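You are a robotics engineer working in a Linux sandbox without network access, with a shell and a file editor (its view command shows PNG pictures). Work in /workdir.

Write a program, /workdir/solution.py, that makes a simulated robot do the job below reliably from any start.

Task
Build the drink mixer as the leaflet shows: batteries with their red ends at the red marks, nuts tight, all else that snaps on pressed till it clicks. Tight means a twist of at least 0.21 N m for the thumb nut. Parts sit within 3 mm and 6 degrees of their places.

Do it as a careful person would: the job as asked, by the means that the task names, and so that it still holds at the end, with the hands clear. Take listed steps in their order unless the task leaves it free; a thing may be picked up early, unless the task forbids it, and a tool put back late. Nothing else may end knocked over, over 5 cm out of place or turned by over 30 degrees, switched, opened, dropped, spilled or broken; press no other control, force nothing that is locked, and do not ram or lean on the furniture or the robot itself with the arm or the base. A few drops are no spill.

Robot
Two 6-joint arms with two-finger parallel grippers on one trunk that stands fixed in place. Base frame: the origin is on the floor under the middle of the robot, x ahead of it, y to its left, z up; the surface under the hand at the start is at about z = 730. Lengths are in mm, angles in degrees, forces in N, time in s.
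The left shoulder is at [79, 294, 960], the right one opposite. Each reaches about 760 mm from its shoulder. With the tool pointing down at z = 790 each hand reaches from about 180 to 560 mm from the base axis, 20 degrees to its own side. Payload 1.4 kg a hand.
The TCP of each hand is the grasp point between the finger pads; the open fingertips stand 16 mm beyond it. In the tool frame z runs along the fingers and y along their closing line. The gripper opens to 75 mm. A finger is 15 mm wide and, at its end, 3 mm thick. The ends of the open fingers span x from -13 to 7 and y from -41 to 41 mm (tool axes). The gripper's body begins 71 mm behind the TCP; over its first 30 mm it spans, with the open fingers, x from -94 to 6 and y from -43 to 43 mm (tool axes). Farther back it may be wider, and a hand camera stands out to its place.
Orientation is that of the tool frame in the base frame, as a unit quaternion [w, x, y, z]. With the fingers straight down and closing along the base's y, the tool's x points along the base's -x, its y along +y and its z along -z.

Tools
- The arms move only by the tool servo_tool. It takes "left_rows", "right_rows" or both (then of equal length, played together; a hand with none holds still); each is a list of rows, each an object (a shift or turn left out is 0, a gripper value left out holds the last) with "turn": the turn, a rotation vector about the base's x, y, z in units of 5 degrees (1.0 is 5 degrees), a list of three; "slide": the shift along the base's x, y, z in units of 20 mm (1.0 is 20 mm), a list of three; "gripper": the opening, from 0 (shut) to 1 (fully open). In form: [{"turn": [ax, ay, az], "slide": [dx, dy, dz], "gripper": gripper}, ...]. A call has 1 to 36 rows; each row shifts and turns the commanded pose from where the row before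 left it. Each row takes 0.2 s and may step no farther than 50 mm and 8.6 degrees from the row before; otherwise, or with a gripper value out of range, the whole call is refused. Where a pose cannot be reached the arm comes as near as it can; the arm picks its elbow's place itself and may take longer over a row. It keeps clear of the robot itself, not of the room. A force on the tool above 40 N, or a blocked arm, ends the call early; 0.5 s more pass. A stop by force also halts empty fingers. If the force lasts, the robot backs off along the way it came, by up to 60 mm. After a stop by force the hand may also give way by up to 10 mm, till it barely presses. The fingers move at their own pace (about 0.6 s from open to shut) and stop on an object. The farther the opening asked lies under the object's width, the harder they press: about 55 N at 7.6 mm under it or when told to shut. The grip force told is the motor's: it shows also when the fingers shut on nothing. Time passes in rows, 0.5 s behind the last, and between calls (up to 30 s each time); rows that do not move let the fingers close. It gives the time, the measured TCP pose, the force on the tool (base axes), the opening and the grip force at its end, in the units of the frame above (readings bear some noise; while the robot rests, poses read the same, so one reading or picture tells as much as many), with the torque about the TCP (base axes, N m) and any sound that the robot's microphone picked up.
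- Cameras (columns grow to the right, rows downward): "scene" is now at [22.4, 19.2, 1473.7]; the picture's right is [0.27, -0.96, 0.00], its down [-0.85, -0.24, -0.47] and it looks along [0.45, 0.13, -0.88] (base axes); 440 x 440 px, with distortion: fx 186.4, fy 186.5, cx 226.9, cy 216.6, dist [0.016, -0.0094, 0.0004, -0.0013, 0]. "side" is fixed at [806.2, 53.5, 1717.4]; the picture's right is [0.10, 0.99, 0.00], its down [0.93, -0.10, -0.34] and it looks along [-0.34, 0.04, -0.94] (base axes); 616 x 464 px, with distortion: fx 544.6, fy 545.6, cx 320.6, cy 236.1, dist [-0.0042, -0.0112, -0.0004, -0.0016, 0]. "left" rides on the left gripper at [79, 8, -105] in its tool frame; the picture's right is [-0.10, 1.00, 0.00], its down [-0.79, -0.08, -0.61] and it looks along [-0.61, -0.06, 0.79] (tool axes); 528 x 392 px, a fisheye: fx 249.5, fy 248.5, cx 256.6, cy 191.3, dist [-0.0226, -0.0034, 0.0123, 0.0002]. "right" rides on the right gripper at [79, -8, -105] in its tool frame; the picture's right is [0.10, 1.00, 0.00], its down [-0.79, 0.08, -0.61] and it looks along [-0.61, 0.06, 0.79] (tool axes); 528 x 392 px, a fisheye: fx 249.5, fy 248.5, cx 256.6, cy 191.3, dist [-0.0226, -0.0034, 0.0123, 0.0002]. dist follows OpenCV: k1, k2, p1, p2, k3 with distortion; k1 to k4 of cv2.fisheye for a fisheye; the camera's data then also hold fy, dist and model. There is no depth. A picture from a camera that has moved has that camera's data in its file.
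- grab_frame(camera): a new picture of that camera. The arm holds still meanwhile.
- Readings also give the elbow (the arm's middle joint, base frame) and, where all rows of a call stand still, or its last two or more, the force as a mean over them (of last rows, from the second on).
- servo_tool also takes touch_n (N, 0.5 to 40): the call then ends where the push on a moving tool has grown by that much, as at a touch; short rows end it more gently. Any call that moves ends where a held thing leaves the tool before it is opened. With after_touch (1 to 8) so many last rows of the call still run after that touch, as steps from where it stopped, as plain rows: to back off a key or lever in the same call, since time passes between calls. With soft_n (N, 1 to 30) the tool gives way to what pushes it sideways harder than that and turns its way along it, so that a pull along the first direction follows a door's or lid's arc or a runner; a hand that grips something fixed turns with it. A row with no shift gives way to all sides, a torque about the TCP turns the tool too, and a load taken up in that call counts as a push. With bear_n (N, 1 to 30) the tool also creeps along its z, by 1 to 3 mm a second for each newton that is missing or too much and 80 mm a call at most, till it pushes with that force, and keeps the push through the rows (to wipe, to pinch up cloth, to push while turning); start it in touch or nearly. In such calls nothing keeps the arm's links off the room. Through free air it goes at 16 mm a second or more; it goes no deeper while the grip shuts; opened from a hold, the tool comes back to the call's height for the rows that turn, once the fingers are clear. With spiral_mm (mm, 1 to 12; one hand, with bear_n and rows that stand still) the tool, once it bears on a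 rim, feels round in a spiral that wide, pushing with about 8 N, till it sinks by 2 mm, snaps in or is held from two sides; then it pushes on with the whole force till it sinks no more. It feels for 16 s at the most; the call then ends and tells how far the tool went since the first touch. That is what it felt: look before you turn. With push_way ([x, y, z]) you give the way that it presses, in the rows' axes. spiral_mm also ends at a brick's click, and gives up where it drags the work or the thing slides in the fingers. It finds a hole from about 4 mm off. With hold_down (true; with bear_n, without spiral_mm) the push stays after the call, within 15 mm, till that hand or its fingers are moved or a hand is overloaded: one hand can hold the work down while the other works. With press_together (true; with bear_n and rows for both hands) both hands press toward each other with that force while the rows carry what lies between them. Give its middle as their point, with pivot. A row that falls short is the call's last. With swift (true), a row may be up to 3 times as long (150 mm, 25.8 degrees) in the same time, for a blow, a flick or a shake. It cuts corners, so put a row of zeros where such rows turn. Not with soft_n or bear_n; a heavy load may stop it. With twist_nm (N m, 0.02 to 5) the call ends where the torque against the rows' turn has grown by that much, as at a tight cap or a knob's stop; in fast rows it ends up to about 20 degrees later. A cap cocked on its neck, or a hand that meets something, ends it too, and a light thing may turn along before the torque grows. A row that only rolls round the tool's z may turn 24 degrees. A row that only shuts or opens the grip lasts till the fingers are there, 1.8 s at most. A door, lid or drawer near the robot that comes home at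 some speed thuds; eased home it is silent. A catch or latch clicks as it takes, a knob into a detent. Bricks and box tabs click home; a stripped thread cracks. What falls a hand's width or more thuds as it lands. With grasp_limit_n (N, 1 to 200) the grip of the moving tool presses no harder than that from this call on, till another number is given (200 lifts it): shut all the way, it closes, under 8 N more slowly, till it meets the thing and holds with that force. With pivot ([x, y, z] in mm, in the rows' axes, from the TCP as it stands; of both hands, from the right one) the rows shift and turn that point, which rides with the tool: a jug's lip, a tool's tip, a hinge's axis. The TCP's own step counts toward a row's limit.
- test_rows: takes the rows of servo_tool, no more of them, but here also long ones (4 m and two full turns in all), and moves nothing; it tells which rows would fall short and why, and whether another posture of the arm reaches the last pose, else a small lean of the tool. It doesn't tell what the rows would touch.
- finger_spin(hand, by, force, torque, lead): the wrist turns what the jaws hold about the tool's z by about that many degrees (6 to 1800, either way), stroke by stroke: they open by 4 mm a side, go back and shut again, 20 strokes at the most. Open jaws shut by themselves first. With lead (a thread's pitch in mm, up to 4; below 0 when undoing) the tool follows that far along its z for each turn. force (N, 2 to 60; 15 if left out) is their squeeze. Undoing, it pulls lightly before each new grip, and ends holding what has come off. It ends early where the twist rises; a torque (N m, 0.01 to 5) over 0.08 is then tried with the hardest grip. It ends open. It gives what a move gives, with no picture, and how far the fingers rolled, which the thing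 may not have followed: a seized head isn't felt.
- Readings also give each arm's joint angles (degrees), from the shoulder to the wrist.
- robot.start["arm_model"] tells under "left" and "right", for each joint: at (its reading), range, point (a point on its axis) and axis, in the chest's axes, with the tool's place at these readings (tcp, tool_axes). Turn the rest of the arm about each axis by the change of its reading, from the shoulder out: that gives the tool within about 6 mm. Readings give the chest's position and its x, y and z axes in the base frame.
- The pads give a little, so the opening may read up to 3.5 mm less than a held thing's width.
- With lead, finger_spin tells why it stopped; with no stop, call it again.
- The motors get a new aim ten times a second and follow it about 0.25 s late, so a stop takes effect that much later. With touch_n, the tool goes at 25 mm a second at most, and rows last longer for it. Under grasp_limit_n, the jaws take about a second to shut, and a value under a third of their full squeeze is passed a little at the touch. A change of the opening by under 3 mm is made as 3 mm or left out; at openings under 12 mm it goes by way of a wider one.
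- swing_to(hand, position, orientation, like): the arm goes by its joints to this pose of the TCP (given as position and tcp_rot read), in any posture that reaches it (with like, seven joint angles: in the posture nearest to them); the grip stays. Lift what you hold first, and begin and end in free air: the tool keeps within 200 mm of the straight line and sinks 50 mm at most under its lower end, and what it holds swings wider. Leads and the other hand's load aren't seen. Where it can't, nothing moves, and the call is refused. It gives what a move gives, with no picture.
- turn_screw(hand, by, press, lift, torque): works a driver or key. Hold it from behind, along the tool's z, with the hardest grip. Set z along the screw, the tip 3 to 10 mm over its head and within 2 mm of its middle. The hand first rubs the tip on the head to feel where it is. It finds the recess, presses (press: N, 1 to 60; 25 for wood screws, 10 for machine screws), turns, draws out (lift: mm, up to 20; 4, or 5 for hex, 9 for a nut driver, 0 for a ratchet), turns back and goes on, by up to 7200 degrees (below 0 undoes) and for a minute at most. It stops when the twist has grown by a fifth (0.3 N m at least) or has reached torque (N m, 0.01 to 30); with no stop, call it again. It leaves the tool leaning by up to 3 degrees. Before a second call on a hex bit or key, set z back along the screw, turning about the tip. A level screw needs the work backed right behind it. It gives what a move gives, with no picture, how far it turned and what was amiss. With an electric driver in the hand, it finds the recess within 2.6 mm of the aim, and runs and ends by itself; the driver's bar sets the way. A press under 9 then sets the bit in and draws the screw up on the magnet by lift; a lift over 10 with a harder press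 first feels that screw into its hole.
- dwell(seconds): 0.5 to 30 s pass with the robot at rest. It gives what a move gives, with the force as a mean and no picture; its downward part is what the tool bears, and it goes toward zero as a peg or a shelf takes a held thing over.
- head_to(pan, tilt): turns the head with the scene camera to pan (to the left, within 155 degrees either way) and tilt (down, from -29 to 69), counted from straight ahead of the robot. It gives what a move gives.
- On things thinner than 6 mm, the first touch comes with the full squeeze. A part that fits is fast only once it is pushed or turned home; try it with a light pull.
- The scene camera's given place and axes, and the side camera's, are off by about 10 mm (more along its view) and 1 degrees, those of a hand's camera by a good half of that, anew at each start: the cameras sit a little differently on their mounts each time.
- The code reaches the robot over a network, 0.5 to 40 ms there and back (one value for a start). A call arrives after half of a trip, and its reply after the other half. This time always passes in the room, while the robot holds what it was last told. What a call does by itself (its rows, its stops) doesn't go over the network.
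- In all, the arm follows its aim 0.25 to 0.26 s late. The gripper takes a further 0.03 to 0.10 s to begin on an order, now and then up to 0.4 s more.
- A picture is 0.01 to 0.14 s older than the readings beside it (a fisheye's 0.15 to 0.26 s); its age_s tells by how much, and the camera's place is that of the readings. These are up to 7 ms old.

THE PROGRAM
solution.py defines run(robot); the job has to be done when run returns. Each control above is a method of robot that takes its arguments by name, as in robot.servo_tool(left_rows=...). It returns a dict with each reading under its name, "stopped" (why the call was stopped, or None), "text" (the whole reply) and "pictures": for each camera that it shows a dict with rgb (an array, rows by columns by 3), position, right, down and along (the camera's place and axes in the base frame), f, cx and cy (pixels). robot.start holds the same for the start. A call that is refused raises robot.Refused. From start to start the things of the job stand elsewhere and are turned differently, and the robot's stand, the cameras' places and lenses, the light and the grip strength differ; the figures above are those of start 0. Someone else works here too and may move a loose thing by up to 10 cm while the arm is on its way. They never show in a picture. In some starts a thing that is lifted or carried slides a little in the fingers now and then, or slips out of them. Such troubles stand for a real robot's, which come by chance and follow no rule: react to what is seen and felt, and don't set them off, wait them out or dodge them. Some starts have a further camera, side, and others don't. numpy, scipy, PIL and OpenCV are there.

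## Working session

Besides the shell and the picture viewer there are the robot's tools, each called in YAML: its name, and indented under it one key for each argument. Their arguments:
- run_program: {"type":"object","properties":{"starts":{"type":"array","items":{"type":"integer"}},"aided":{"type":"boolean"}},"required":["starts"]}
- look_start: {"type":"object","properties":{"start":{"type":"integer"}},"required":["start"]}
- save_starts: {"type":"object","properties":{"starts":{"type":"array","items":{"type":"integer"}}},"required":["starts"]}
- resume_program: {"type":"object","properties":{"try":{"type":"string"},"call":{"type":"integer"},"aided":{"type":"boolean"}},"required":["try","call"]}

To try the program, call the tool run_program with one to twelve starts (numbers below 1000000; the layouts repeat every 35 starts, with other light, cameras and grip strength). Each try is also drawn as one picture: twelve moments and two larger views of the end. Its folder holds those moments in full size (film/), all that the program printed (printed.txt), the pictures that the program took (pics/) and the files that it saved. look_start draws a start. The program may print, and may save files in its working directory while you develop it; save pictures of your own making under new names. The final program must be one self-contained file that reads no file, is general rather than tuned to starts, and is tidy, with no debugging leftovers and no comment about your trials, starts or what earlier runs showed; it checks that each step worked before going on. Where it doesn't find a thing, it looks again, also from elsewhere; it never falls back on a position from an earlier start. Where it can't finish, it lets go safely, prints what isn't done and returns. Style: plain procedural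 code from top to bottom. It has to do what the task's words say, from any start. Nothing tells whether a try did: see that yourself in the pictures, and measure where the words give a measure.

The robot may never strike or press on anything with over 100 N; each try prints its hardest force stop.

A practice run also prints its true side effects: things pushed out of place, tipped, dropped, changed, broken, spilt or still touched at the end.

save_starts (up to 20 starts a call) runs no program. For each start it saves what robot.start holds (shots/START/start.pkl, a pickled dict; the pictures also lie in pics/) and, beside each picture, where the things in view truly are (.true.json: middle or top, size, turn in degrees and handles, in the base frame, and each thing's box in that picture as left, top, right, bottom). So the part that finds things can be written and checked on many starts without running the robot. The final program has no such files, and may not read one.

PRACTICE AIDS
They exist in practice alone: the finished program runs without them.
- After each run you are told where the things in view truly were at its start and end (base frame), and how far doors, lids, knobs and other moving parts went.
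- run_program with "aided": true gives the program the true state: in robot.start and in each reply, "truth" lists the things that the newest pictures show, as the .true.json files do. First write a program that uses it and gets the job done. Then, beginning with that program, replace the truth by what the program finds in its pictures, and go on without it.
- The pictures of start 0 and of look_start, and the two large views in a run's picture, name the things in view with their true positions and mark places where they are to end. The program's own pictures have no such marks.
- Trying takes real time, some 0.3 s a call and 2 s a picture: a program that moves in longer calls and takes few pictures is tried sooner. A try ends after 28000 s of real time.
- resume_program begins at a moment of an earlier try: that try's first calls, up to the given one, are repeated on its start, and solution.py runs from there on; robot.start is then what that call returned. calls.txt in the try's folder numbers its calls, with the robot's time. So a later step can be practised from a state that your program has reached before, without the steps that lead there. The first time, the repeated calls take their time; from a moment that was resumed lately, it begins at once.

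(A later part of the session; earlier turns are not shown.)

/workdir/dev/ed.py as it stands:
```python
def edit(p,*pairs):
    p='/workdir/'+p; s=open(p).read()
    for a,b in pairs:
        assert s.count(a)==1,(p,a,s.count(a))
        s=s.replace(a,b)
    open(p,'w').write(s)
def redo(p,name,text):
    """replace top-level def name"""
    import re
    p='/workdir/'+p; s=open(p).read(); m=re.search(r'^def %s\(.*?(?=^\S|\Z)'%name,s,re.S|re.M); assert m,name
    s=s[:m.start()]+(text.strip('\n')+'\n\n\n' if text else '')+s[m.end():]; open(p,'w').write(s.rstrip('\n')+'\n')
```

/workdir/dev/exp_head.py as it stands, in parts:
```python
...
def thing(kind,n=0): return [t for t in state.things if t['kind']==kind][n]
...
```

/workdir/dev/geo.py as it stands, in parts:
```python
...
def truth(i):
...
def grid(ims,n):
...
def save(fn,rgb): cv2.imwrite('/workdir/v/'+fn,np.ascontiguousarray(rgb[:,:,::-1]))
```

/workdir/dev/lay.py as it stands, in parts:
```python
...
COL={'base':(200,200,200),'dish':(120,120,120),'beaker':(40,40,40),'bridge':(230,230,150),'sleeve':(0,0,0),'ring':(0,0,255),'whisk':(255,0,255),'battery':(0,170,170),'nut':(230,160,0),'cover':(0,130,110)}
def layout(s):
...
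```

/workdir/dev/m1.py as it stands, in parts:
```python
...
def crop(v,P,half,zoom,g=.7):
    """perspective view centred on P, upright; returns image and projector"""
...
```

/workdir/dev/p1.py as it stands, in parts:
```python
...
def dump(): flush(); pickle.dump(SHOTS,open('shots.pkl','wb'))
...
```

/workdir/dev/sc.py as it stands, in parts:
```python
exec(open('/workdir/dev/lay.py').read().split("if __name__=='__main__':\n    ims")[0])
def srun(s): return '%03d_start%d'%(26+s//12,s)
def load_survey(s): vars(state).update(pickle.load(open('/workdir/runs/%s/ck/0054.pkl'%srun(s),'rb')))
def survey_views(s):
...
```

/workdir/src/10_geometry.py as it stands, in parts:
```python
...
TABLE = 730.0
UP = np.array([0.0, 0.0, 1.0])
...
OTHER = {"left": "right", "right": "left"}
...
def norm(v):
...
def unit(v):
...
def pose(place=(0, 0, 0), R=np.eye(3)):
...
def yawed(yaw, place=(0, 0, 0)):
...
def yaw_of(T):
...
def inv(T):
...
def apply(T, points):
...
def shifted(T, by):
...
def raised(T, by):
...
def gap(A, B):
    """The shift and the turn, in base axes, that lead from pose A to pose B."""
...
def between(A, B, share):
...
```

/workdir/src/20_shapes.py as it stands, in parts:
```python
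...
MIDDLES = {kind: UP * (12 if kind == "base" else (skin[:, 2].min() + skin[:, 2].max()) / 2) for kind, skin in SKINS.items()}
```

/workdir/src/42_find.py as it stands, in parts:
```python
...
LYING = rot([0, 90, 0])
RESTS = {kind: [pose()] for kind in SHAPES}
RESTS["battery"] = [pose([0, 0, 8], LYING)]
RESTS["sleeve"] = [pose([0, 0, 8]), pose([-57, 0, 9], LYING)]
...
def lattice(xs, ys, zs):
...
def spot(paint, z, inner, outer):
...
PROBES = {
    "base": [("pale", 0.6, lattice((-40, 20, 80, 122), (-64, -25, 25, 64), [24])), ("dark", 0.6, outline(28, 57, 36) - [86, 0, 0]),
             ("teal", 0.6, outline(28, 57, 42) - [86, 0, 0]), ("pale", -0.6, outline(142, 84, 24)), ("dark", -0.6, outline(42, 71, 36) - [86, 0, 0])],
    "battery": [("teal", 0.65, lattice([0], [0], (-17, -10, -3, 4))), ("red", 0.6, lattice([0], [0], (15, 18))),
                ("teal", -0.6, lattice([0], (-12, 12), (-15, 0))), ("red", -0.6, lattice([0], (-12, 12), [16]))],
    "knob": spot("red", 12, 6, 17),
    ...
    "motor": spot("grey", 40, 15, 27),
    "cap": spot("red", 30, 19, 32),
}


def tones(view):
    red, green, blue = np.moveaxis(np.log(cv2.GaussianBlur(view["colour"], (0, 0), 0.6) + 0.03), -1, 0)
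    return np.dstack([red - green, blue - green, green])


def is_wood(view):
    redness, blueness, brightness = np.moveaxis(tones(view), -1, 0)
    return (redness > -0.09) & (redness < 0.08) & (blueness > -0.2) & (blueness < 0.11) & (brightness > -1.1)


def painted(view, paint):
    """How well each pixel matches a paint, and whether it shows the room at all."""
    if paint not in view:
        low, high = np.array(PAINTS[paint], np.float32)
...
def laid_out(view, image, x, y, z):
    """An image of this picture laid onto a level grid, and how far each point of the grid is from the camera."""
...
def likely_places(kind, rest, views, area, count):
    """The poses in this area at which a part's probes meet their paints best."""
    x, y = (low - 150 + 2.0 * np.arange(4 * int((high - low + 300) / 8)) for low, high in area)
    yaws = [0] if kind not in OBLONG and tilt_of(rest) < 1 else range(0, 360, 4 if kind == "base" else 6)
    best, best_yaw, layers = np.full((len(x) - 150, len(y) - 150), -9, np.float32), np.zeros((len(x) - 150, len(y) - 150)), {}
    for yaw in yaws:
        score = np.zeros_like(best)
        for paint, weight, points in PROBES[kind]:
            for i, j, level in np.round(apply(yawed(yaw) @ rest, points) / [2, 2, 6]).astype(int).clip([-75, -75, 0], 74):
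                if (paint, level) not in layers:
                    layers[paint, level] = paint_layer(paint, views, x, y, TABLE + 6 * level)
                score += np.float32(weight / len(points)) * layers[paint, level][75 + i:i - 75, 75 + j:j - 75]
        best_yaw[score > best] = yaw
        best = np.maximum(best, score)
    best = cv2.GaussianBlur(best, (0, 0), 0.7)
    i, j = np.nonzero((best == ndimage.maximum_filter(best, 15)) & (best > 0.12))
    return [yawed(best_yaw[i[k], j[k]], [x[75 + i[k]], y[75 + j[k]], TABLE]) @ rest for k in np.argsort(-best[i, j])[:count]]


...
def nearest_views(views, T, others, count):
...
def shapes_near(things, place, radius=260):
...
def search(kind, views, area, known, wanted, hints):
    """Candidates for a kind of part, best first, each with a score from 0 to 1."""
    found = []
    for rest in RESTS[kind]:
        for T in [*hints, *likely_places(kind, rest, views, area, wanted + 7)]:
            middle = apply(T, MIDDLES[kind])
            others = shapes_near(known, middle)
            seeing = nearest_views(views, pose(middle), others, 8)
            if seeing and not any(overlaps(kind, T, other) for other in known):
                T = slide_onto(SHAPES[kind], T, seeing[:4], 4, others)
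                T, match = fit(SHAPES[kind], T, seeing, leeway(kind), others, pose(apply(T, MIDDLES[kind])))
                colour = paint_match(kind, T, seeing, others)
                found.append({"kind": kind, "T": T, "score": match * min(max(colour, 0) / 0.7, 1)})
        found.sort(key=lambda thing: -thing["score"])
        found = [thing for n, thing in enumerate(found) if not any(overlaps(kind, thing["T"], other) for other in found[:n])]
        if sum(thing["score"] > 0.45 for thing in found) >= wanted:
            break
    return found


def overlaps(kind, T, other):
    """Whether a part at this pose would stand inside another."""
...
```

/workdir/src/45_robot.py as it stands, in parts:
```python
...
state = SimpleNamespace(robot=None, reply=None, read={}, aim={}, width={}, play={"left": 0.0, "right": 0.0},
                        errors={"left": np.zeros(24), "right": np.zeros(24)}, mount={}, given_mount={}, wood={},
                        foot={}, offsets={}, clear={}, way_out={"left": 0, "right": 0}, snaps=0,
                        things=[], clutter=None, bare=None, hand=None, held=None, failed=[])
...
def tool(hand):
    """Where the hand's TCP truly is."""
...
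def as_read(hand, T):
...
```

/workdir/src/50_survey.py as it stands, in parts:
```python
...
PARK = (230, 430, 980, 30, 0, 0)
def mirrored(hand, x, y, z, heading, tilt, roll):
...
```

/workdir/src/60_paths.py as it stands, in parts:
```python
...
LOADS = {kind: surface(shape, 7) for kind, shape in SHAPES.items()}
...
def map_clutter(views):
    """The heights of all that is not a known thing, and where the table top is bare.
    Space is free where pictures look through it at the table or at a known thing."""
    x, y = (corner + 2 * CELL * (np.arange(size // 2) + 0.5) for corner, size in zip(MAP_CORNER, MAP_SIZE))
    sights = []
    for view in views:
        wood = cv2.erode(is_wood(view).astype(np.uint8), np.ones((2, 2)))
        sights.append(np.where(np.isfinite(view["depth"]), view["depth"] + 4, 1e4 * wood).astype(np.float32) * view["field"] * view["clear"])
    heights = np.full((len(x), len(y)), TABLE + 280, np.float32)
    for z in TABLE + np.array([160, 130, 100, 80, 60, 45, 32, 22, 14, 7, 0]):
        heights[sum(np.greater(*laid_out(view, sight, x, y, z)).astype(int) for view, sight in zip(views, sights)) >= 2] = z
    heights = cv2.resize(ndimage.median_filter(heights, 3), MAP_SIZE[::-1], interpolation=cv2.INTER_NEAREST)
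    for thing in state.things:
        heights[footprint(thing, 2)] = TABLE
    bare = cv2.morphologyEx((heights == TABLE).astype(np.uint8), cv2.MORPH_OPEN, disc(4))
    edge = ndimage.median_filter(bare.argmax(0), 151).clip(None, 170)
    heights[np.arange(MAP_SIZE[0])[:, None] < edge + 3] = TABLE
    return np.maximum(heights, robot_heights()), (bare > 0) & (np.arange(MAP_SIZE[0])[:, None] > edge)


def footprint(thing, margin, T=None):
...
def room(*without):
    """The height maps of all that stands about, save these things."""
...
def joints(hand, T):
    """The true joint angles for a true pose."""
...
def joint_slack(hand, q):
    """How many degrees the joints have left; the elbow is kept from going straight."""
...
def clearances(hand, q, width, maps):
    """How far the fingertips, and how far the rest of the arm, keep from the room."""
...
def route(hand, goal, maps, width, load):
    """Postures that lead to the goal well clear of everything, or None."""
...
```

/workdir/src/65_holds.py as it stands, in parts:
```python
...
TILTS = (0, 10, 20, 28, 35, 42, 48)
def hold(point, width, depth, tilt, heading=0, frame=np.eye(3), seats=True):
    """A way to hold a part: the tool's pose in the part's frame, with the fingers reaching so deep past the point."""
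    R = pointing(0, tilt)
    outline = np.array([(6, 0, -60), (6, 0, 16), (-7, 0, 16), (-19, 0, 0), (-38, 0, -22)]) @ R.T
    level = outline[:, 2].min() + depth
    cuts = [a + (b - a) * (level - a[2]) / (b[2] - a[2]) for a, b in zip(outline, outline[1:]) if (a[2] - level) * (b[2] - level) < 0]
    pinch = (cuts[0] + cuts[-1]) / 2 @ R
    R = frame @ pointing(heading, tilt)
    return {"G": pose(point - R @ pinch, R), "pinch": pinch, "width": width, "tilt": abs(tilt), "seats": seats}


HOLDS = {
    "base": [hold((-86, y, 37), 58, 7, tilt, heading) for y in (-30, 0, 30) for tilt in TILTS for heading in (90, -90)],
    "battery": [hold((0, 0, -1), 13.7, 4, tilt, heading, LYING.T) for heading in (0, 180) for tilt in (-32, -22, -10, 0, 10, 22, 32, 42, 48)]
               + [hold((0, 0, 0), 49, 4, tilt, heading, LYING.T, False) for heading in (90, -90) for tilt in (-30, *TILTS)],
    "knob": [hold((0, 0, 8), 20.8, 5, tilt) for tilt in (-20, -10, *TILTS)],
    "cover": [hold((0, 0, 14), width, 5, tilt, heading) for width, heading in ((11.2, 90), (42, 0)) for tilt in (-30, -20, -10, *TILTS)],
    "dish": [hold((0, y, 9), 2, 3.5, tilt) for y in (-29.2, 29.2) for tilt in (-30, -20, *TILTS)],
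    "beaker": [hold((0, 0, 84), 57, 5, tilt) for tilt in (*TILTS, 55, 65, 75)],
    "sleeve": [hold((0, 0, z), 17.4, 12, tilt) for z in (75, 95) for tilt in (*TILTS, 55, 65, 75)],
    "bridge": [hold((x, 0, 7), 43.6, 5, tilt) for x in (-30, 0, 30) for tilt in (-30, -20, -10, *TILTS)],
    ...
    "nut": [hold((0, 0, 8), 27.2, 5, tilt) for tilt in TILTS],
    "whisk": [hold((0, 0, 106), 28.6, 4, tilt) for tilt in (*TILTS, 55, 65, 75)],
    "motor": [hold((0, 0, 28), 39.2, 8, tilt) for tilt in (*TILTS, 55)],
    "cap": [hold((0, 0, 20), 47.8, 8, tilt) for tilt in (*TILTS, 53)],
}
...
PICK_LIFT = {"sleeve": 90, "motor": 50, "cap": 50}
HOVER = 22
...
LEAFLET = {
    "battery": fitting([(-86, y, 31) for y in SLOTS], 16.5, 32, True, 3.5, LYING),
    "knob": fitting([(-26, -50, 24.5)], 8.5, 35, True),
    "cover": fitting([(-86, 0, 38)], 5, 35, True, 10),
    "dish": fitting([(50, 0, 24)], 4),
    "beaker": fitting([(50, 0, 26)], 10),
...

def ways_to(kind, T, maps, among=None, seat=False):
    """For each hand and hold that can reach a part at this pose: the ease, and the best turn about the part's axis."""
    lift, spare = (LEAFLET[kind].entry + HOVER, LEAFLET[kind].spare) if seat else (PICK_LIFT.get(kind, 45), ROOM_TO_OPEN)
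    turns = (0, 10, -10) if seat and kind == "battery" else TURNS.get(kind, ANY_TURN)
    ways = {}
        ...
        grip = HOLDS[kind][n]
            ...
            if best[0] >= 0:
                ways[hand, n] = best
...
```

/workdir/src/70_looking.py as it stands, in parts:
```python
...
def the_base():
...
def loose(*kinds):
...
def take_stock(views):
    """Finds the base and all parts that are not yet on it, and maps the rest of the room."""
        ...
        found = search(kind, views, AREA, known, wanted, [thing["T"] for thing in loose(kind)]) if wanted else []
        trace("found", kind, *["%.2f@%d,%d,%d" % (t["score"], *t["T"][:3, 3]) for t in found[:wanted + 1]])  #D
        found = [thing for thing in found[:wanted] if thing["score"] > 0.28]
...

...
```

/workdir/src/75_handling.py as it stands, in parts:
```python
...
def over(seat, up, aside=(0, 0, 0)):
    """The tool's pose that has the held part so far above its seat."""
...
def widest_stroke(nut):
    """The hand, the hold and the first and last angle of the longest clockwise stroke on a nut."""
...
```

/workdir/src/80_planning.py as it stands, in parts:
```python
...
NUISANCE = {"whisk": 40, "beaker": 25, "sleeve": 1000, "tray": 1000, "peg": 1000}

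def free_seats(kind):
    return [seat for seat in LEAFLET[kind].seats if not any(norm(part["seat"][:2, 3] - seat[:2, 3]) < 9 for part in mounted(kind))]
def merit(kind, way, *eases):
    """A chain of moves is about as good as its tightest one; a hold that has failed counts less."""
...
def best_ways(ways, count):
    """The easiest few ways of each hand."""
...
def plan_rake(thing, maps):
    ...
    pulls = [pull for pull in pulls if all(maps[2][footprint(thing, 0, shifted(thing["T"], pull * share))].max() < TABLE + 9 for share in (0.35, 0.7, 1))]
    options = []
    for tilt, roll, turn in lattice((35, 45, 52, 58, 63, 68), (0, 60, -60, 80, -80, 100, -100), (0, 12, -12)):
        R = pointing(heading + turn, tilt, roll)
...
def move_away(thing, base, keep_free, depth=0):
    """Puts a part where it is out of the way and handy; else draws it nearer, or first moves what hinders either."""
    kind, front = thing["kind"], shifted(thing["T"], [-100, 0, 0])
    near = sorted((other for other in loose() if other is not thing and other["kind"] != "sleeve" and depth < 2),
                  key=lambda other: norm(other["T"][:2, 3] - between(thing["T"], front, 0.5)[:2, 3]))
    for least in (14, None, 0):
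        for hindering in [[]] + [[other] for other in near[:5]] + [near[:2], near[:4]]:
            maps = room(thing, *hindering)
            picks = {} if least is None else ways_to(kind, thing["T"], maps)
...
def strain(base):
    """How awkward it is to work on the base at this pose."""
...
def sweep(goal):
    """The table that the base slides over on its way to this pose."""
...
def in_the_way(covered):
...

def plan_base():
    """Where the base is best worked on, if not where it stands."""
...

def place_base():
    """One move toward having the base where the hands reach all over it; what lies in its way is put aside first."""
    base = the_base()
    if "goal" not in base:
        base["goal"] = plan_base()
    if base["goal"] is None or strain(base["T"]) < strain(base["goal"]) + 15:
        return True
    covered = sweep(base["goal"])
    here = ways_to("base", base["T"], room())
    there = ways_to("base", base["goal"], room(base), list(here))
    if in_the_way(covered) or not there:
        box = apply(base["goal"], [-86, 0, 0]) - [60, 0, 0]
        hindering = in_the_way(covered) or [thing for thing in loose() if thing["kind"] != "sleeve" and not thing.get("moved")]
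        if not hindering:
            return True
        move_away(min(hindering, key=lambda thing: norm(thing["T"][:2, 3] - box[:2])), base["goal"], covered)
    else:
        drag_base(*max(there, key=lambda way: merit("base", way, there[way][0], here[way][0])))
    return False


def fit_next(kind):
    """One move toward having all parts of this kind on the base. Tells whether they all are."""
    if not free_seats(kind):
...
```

```bash
cd /workdir && cat > dev/t.py <<'E'
exec(open('/workdir/dev/ed.py').read())
edit('src/65_holds.py',
("""    pinch = (cuts[0] + cuts[-1]) / 2 @ R
""","""    pinch = (cuts[0] + cuts[-1]) / 2 @ R if tilt < 60 else np.array([-1.5, 0, 7])
"""),
("for z in (75, 95) for tilt in (*TILTS, 55, 65, 75)]","for z in (75, 95) for tilt in (*TILTS, 55, 62, 69, 75, 81)]"),
("hold((0, 0, 84), 57, 5, tilt) for tilt in (*TILTS, 55, 65, 75)]","hold((0, 0, 84), 57, 5, tilt) for tilt in (*TILTS, 55, 62, 69, 75, 79)]"),
("hold((0, 0, 106), 28.6, 4, tilt) for tilt in (*TILTS, 55, 65, 75)]","hold((0, 0, 106), 28.6, 4, tilt) for tilt in (*TILTS, 55, 62, 69, 75)]"),
("hold((0, 0, 28), 39.2, 8, tilt) for tilt in (*TILTS, 55)]","hold((0, 0, 28), 39.2, 8, tilt) for tilt in TILTS] + [hold((0, 0, 34), 39.2, 5, tilt) for tilt in (54, 59)]"),
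("hold((0, 0, 20), 47.8, 8, tilt) for tilt in (*TILTS, 53)]","hold((0, 0, 20), 47.8, 8, tilt) for tilt in TILTS] + [hold((0, 0, 24), 47.8, 5, 54)]"),
("def ways_to(kind, T, maps, among=None, seat=False):","def ways_to(kind, T, maps, among=None, seat=False):"))
edit('src/42_find.py',
("""            middle = apply(T, MIDDLES[kind])
            others = shapes_near(known, middle)
""","""            if any(overlaps(kind, raised(T, -4), other) for other in known if other["kind"] == "tray"):
                T = pose([*T[:2, 3], TABLE + rest[2, 3] + 4], T[:3, :3])
            middle = apply(T, MIDDLES[kind])
            others = shapes_near(known, middle)
"""),
("RESTS[\"battery\"] = [pose([0, 0, 8], LYING)]","RESTS[\"battery\"] = [pose([0, 0, 7.3], LYING)]"))
edit('src/80_planning.py',
("""def free_seats(kind):""","""def movable():
    return [thing for thing in loose() if thing["kind"] != "sleeve"]


def suspects(place, things):
    \"\"\"Groups of the things near a place that may be what hinders the hand, the smallest first.\"\"\"
    near = sorted(things, key=lambda thing: norm(thing["T"][:2, 3] - place[:2]))
    return [[]] + [[thing] for thing in near[:6]] + [near[:count] for count in (2, 4, 8) if count <= len(near)]


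def free_seats(kind):"""),
("""    near = sorted((other for other in loose() if other is not thing and other["kind"] != "sleeve" and depth < 2),
                  key=lambda other: norm(other["T"][:2, 3] - between(thing["T"], front, 0.5)[:2, 3]))
    for least in (14, None, 0):
        for hindering in [[]] + [[other] for other in near[:5]] + [near[:2], near[:4]]:
""","""    groups = suspects(thing["T"][:3, 3] - [50, 0, 0], [other for other in movable() if other is not thing and depth < 2])
    for least in (14, None, 0):
        for hindering in groups:
"""))
redo('src/80_planning.py','plan_base','''
def drag_ways(goal, grips, maps):
    """Those of the grips that stay in reach and clear all the way to the goal."""
    for share in (1, 0.66, 0.33):
        there = ways_to("base", between(the_base()["T"], goal, share), maps, list(grips))
        grips = {way: min(grips[way], there[way]) for way in there}
    return grips


def plan_base():
    """Where the base is best worked on, if not where it stands."""
    base, maps = the_base(), room(the_base(), *movable())
    grips = ways_to("base", base["T"], room(*movable()))
    grips = {way: grips[way] for way in best_ways(grips, 8)}
    goals = [yawed(yaw_of(base["T"]) + turn, base["T"][:3, 3] + shift) for turn in (0, -12, 12, -24, 24)
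             for shift in lattice(range(0, -261, -20), range(-120, 121, 20), [0])]
    costs = [strain(T) + 25 + 0.05 * norm(gap(base["T"], T)[0]) + 0.4 * norm(gap(base["T"], T)[1]) for T in goals]
    least, best = strain(base["T"]), None
    for k in np.argsort(costs):
        if costs[k] >= least or not grips:
            break
        covered = sweep(goals[k])
        cost = costs[k] + sum(NUISANCE.get(thing["kind"], 15) for thing in in_the_way(covered))
        if cost < least and (covered & (state.clutter > TABLE + 40)).sum() < 40:
            cost += max(30 - max(drag_ways(goals[k], grips, maps).values(), default=[-999])[0], 0)
            if cost < least:
                least, best = cost, goals[k]
    trace("BASE", base["T"][:2, 3], "%.0f" % yaw_of(base["T"]), "strain %d" % strain(base["T"]), "cost %d" % least, best is not None and (best[:2, 3], int(yaw_of(best))))  #D
    return best
''')
redo('src/80_planning.py','place_base','''
def place_base():
    """One move toward having the base where the hands reach all over it; what lies in its way is put aside first."""
    base = the_base()
    if "goal" not in base:
        base["goal"] = plan_base()
    if base["goal"] is None or strain(base["T"]) < strain(base["goal"]) + 15:
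        return True
    covered, box = sweep(base["goal"]), apply(between(base["T"], base["goal"], 0.5), [-86, 0, 0])
    if in_the_way(covered):
        move_away(min(in_the_way(covered), key=lambda thing: thing["T"][0, 3]), base["goal"], covered)
        return False
    for least in (18, 0):
        for hindering in suspects(box - [60, 0, 0], movable()):
            ways = drag_ways(base["goal"], ways_to("base", base["T"], room(*hindering)), room(base, *hindering))
            if any(result[0] >= least for result in ways.values()):
                if hindering:
                    move_away(hindering[0], base["goal"], covered | footprint(hindering[0], 70))
                else:
                    drag_base(*max(ways, key=lambda way: merit("base", way, ways[way][0])))
                return False
    return True
''')
edit('src/80_planning.py',
("""    options = []
    for tilt, roll""","""    picks = [max(ways_to(kind, shifted(thing["T"], pull), maps).values(), default=[0])[0] for pull in pulls]
    pulls = [pulls[k] for k in np.argsort([-min(pick, 25) - 0.05 * pull @ toward for pick, pull in zip(picks, pulls)])]
    options = []
    for tilt, roll"""))
E
python3 dev/t.py
cat > dev/dry4.py <<'E'
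exec(open('/workdir/dev/sc.py').read().split("if __name__=='__main__':\n    for s")[0])
def checkpoint_now(): pass
L=[]
def trace(*a): L.append(a); VERB and print(*a)
VERB=os.environ.get('V')
def put(h,T): state.read[h]=as_read(h,T)
def go(h,goal):
    held=state.held if h==state.hand else None
    load=held and apply(inv(held['G']),LOADS[held['kind']])
    if route(h,goal,room(held),state.width[h],load) is None: trace('NOWAY',held and held['kind'])
    put(h,goal)
def use(h):
    o=OTHER[h]
    if norm(gap(tool(o),mirrored(o,*PARK))[0])>30: go(o,mirrored(o,*PARK))
    state.hand=h
def pick(h,t,n,turn):
    use(h); g=HOLDS[t['kind']][n]; t['T']=t['T']@yawed(turn); state.width[h]=min(75,g['width']+14)
    go(h,raised(t['T']@g['G'],PICK_LIFT.get(t['kind'],45))); t.update(G=g['G'],grip=g); state.held=t; state.width[h]=g['width']
    if t['kind']=='sleeve' and abs(t['T'][2,3]-TABLE-8)<4: state.things.append({'kind':'peg','T':pose([*t['T'][:2,3],TABLE])})
def set_down(h,T): go(h,raised(T@state.held['G'],35)); state.held['T']=T; state.held=None
def rake(h,t,T,pull): use(h); state.width[h]=0; go(h,raised(T,30)); t['T']=shifted(t['T'],pull); put(h,raised(shifted(T,pull),30))
def drag_base(h,n):
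    b=the_base(); pick(h,b,n,0); state.held=None; b['T']=b['goal']; put(h,raised(b['T']@b['G'],45))
def mount(h,t,seat,turn):
    go(h,over(seat@yawed(turn),LEAFLET[t['kind']].entry+HOVER)); t.update(seat=seat,T=the_base()['T']@seat); state.held=None
def tighten(nut):
    h,g,a,b=widest_stroke(nut); use(h); state.width[h]=37; go(h,raised(nut['T']@yawed(a)@g['G'],20)); nut['tight']=True
    if a-b<120: trace('STROKE',a-b)
def dry(s):
    load_survey(s); L.clear(); t0=time.time()
    if os.path.exists('/tmp/stock%d.pkl'%s): state.things,state.clutter,state.bare=pickle.load(open('/tmp/stock%d.pkl'%s,'rb'))
    for st in [(place_base,)]+[(fit_nuts,) if k=='nut' else (fit_next,k) for k in LEAFLET]:
        try:
            for i in range(16):
                if st[0](*st[1:]): break
            else: L.append(('LOOP',st[1:]))
        except Trouble as e: L.append(('TROUBLE',str(e)))
    o=[]
    for a in L:
        if a[0]=='BASE': o.append('B%d>%s'%(a[1][0],a[-1] and '%d,%d,%d'%(*a[-1][0],a[-1][1])))
        elif a[0]=='MOVE': o.append('m:'+a[1][:4]+(a[-1][-3:] if int(a[-1][-2:])<20 else ''))
        elif a[0]=='RAKE': o.append('R:'+a[1][:4])
        elif a[0]=='JOB': int(a[-1][-2:])<27 and o.append('j:'+a[1][:4]+a[-1][-3:])
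        else: o.append(str(a))
    print(s,'%ds'%(time.time()-t0),*o,flush=True)
if __name__=='__main__':
    for s in map(int,sys.argv[1:]): dry(s)
E
cat > dev/stock.py <<'E'
exec(open('/workdir/dev/sc.py').read().split("if __name__=='__main__':\n    for s")[0])
def report(s):
    L=layout(s); mid=lambda t:apply(t['T'],MIDDLES[t['kind']])
    A=L[[t['kind'] for t in L].index('base')]['T']@inv(the_base()['T']); miss=[];used=[];e=0
    for t in L:
        c=[(norm(apply(A,mid(o))[:2]-mid(t)[:2]),o) for o in state.things if o['kind']==t['kind']]
        if c and min(c,key=lambda x:x[0])[0]<20: d,o=min(c,key=lambda x:x[0]); used.append(o); e=max(e,d)
        else: miss.append((t['kind'],mid(t).round()[:2].tolist()))
    false=[(o['kind'],apply(A,mid(o)).round()[:2].tolist(),round(float(o['score']),2)) for o in state.things if o['kind'] in COL and not any(o is p for p in used)]
    none=[k for k in('knob','motor','cap','tray') if not any(o['kind']==k for o in state.things)]
    low=[(o['kind'],round(float(o['score']),2)) for o in state.things if o['score']<.4]
    print(s,'e%.0f'%e,*(['MISS',miss,none] if miss or none else []),*(['FALSE',false] if false else []),low or '',flush=True)
trace=print if os.environ.get('V') else lambda *a:0
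for s in map(int,sys.argv[1:]):
    load_survey(s); state.things=[]; take_stock(survey_views(s)); report(s); pickle.dump((state.things,state.clutter,state.bare),open('/tmp/stock%d.pkl'%s,'wb'))
E
(python3 dev/stock.py 8 12 19 10 > /tmp/a1 & python3 dev/stock.py 22 27 20 29 > /tmp/a2; wait); cat /tmp/a1 /tmp/a2; V=1 python3 dev/stock.py 28 | grep -i whisk
```

```text
8 e2 
12 e4 
19 e2 [('sleeve', 0.33)]
10 e3 
22 e3 
27 e2 
20 e2 
29 e1 
found whisk 0.24@248,607,739 0.23@721,-81,740
28 e2 MISS [('whisk', [645.0, -53.0])] [] 
```

```bash
cd /workdir && cat > dev/t.py <<'E'
exec(open('/workdir/dev/ed.py').read())
edit('src/42_find.py',
("""    "cap": spot("red", 30, 19, 32),
}
""","""    "cap": spot("red", 30, 19, 32),
}
PROBES_LYING = {
    "sleeve": [("dark", 1, lattice([0], [0], range(8, 112, 16))), ("dark", -1, np.r_[lattice([0], (-18, 18), (20, 57, 94)), [[0, 0, -12], [0, 0, 125]]])],
    "whisk": [("grey", 0.6, lattice([0], (-6, 6), (95, 105))), ("grey", 0.3, lattice([0], [0], (4, 25, 45, 65))),
              ("grey", -1, np.r_[lattice([0], (-11, 11), (25, 65)), lattice([0], (-23, 23), [100]), [[0, 0, 122]]])],
}


def probes(kind, T):
    \"\"\"The paints, weights and points by which a part at this pose is known.\"\"\"
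    if abs(T[2, 2]) > 0.7:
        return [(paint, weight, apply(T, points)) for paint, weight, points in PROBES[kind]]
    across = unit(np.cross(UP, T[:3, 2]))
    T = pose(T[:3, 3], np.c_[np.cross(across, T[:3, 2]), across, T[:3, 2]])
    return [(paint, weight, apply(T, points)) for paint, weight, points in PROBES_LYING.get(kind, PROBES[kind])]
"""),
("""        for paint, weight, points in PROBES[kind]:
            for i, j, level in np.round(apply(yawed(yaw) @ rest, points) / [2, 2, 6])""","""        for paint, weight, points in probes(kind, yawed(yaw) @ rest):
            for i, j, level in np.round(points / [2, 2, 6])"""),
("""    for paint, weight, points in PROBES[kind]:
        points = apply(T, points)
""","""    for paint, weight, points in probes(kind, T):
"""))
E
python3 dev/t.py; V=1 python3 dev/stock.py 28 | grep -i whisk
cat > dev/t.py <<'E'
exec(open('/workdir/dev/sc.py').read().split("if __name__=='__main__':\n    for s")[0])
exec(open('/workdir/dev/sv.py').read().split("def sheet")[0].split('\n',1)[1])
load_survey(28); V=survey_views(28); L=layout(28)
A=the_base()['T']@inv(L[0]['T']); P=apply(A,[645,-53,743]); print(P,[t for k,p,t in truth(28) if k=='whisk'])
vs=nearest_views(V,pose(P),[],8)
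save('a.png',grid([cv2.resize(crop(v,P,80,1.8,.65)[0],(288,288)) for v in vs],4))
E
python3 dev/t.py
```

```text
found whisk 0.48@656,-124,739 0.20@231,508,739
[643.32 -69.87 740.9 ] [{'name': 'whisk', 'centre': [645.0, -53.0, 743.0], 'size': [30.0, 30.0, 112.0], 'yaw': -167.0, 'tilt': 88, 'foot_top_z': [720.0, 766.0]}]
```

View /workdir/v/a.png

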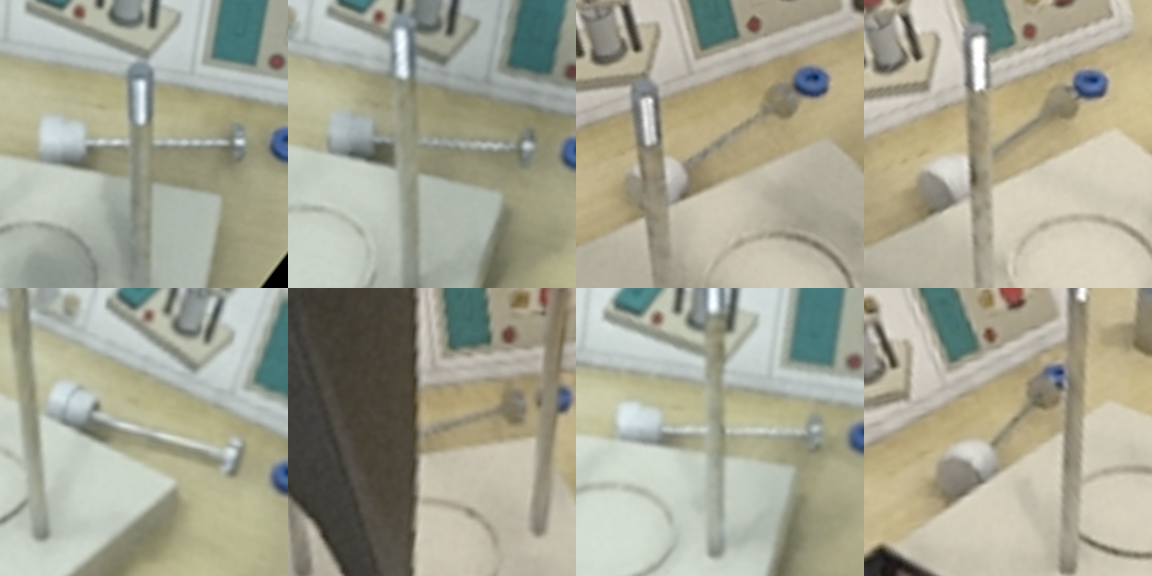

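```bash
cd /workdir && (timeout 570 python3 dev/dry4.py $(seq 0 2 34) > /tmp/a1 2>&1 & timeout 570 python3 dev/dry4.py $(seq 1 2 34) > /tmp/a2 2>&1; wait); cat /tmp/a1 /tmp/a2 | sort -n
```

```text
0 104s B610>450,3,118 m:moto m:whis m:batt m:batt R:batt R:batt R:batt R:batt ('TROUBLE', 'the battery cannot be reached') m:cove R:brid R:brid R:brid R:brid ('TROUBLE', 'the bridge cannot be reached') R:ring R:ring R:ring R:ring ('TROUBLE', 'the ring cannot be reached')
1 65s B516>476,-34,-79 m:batt m:batt m:batt m:batt ('NOWAY', 'beaker') m:slee m:moto
2 41s B494>False m:batt m:batt m:batt m:slee
3 51s B507>447,-69,94 m:batt m:batt 14 m:cove m:slee ('TROUBLE', 'the whisk cannot be reached')
4 36s B580>440,-41,-89 m:moto m:ring m:batt m:brid m:batt ('TROUBLE', 'the knob cannot be reached') R:dish R:cap m:cap
5 42s B587>447,-41,-95 m:batt m:ring m:batt m:brid ('TROUBLE', 'the dish cannot be reached') m:nut 17 m:moto m:cap 15
6 53s B538>398,-124,-93 m:batt m:ring m:batt m:ring m:batt R:batt ('TROUBLE', 'the battery cannot be reached') m:moto
7 71s B489>False m:batt m:batt m:batt m:batt m:batt m:batt m:batt m:batt m:batt m:batt m:batt m:batt m:batt ('LOOP', ('battery',)) m:knob m:moto
8 63s B503>False m:batt R:batt m:batt ('TROUBLE', 'the ring cannot be reached')
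9 36s B479>False m:batt R:batt ('TROUBLE', 'the motor cannot be reached')
10 38s B549>469,47,-92 m:knob m:batt m:batt m:slee
11 73s B509>449,24,-86 m:nut m:batt R:batt R:batt R:batt R:batt R:batt R:batt ('TROUBLE', 'the battery cannot be reached') R:ring R:ring R:ring R:ring ('TROUBLE', 'the ring cannot be reached')
12 41s B496>456,-18,-91 R:batt R:batt R:batt m:batt m:cap
13 32s B579>459,16,-91 m:cove m:batt m:whis j:batt 13 ('TROUBLE', 'the battery cannot be reached') m:brid 19 ('TROUBLE', 'the ring cannot be reached') m:moto
14 41s B537>477,-85,-68 m:ring m:cap m:beak m:batt m:brid
15 31s B455>False m:batt m:batt m:ring
16 39s B603>423,-118,-86 m:batt m:ring m:brid j:batt 24 m:knob ('TROUBLE', 'the dish cannot be reached') m:beak m:moto
17 36s B511>471,-70,-73 m:ring m:batt m:beak ('TROUBLE', 'the ring cannot be reached') m:moto
18 37s B484>444,33,-88 m:batt m:batt m:knob
19 33s B532>472,98,67 m:ring m:knob ('TROUBLE', 'the bridge cannot be reached') m:cap
20 51s B522>462,62,-104 m:brid R:batt m:batt ('TROUBLE', 'the battery cannot be reached') m:ring 17 m:cap 16
21 52s B493>False R:brid R:brid ('TROUBLE', 'the bridge cannot be reached') ('TROUBLE', 'the nut cannot be reached') R:cap
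```

```bash
cd /workdir && cat > dev/cm.py <<'E'
exec(open('/workdir/dev/sc.py').read().split("if __name__=='__main__':\n    for s")[0])
COL.update(knob=(255,0,0),cap=(200,0,0),motor=(90,90,160),tray=(170,170,220),peg=(0,0,0))
def map_im(label=''):
    h=np.clip((state.clutter-TABLE),0,300); im=np.full((520,800,3),255,np.uint8)
    for lim,c in((1,(255,230,170)),(10,(255,190,90)),(25,(240,130,60)),(50,(190,70,120)),(110,(100,40,130)),(200,(50,20,70))): im[h>=lim]=c
    for t in state.things:
        cs,_=cv2.findContours(footprint(t,0).astype(np.uint8),cv2.RETR_EXTERNAL,cv2.CHAIN_APPROX_NONE); cv2.drawContours(im,cs,-1,COL[t['kind']],-1 if t['kind'] not in('tray',) else 1)
    im=np.ascontiguousarray(im[::-1,::-1][60:440,110:690]); im[:,-1]=0; im[-1]=0; cv2.putText(im,str(label),(5,370),0,.7,(0,200,0),2); return im
if __name__=='__main__':
    ims=[]
    for s in map(int,sys.argv[1:]):
        load_survey(s)
        if os.path.exists('/tmp/stock%d.pkl'%s): state.things,state.clutter,state.bare=pickle.load(open('/tmp/stock%d.pkl'%s,'rb'))
        ims.append(map_im(s))
    save('a.png',grid(ims,2))
E
python3 dev/cm.py 0 11 12 7 21 9
```

```text
(no output)
```

View /workdir/v/a.png

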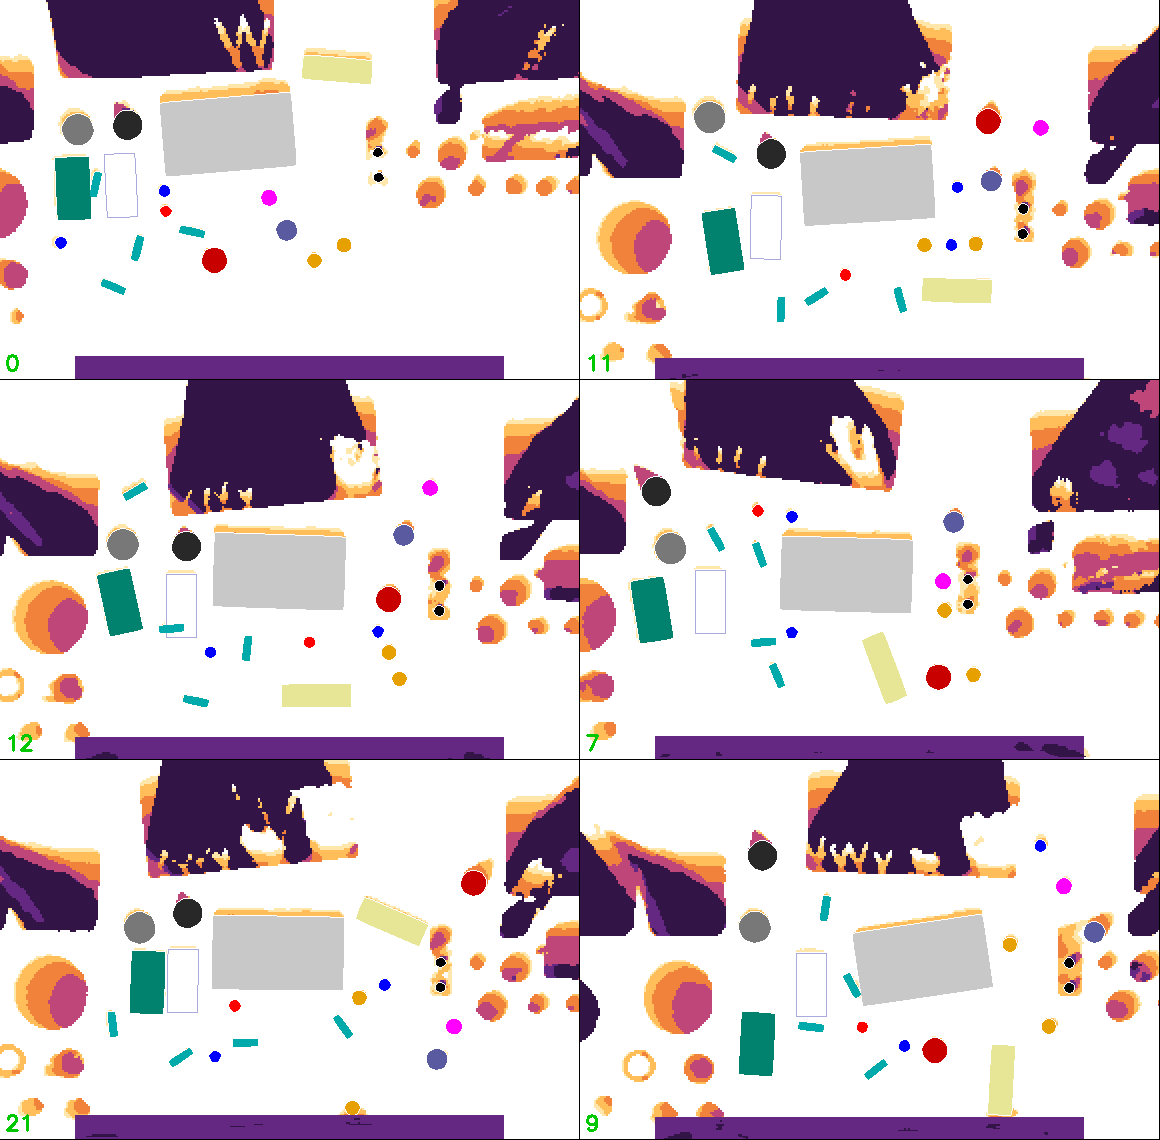

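```bash
cd /workdir && cat > dev/t.py <<'E'
exec(open('/workdir/dev/ed.py').read())
edit('src/60_paths.py',
('''    Space is free where pictures look through it at the table or at a known thing."""''','''    Space is free where pictures look through it at the table or at a known thing, or where only known things hide it."""'''),
("""        sights.append(np.where(np.isfinite(view["depth"]), view["depth"] + 4, 1e4 * wood).astype(np.float32) * view["field"] * view["clear"])
""","""        sight = np.where(np.isfinite(view["depth"]), view["depth"] + 4, np.where(wood, 1e4, -1))
        sights.append(sight.astype(np.float32) * view["field"] * view["clear"])
"""),
("""        heights[sum(np.greater(*laid_out(view, sight, x, y, z)).astype(int) for view, sight in zip(views, sights)) >= 2] = z
""","""        sight, away = np.swapaxes([laid_out(view, sight, x, y, z) for view, sight in zip(views, sights)], 0, 1)
        heights[((sight > away).sum(0) >= 2) | ((sight > 0).sum(0) >= 3 + 1.5 * (sight < 0).sum(0))] = z
"""))
E
python3 dev/t.py; (python3 dev/stock.py 0 11 12 > /tmp/a1 & python3 dev/stock.py 7 21 9 > /tmp/a2; wait); cat /tmp/a1 /tmp/a2; python3 dev/cm.py 0 11 21 9
cat > dev/t.py <<'E'
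exec(open('/workdir/dev/dry4.py').read().split("if __name__=='__main__':\n    for s in map")[0])
for s,xy in((11,(578,302)),(12,(659,313)),(0,(512,388))):
    load_survey(s); state.things,state.clutter,state.bare=pickle.load(open('/tmp/stock%d.pkl'%s,'rb'))
    t=min(loose('battery'),key=lambda t:norm(t['T'][:2,3]-xy)); maps=room(t); print(s,t['T'][:3,3],state.offsets['left'])
    o=[]
    for n,g in enumerate(HOLDS['battery']):
        T=t['T']@g['G']; q=joints('left',T); sl=min(joint_slack('left',q),joint_slack('left',joints('left',raised(T,45))))
        if sl>0: o.append('%d:t%d s%d %d/%d'%(n,g['tilt'],sl,*clearances('left',q,g['width']+14,maps)))
    print(*o,sep=' | ')
E
python3 dev/t.py
```

```text
0 e3 [('cap', 0.4), ('motor', 0.37)]
11 e7 
12 e4 
7 e1 
21 e1 [('nut', 0.4)]
9 e2 
11 [571.5 289.6 733.8] [ 1.   0.8 -0.9  1.4  0.5  2.1]
0:t32 s9 -1/-1 | 1:t22 s7 -1/-1 | 2:t10 s5 -1/-1 | 3:t0 s2 -1/-1 | 13:t10 s17 -1/-1 | 14:t22 s33 -1/0 | 15:t32 s42 -1/-1 | 16:t42 s49 -1/-1 | 17:t48 s43 -1/-1 | 20:t10 s18 -1/-1 | 21:t20 s41 -1/-1 | 22:t28 s55 -1/4 | 23:t35 s64 -1/7 | 24:t42 s65 -1/4 | 25:t48 s62 -1/2
12 [656.6 310.5 734.7] [ 0.9  1.2 -0.4  1.1  2.3  2.2]
17:t48 s3 -1/-1 | 31:t35 s25 -1/-1 | 32:t42 s39 -1/-1 | 33:t48 s48 -1/-1
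0 [511.7 388.5 733.7] [-2.   2.   0.4  5.6  0.  -0.1]
3:t0 s26 -1/7 | 4:t10 s47 -1/10 | 5:t22 s65 -1/10 | 6:t32 s67 -1/10 | 7:t42 s57 -1/7 | 8:t48 s51 -1/7 | 19:t0 s34 -1/7 | 20:t10 s41 -1/10 | 21:t20 s47 -1/15 | 22:t28 s47 -1/22 | 23:t35 s45 -1/15 | 24:t42 s44 -1/7 | 25:t48 s41 -1/-1 | 26:t30 s19 -1/10 | 27:t0 s10 -1/15 | 28:t10 s6 -1/15 | 29:t20 s1 -1/15
```

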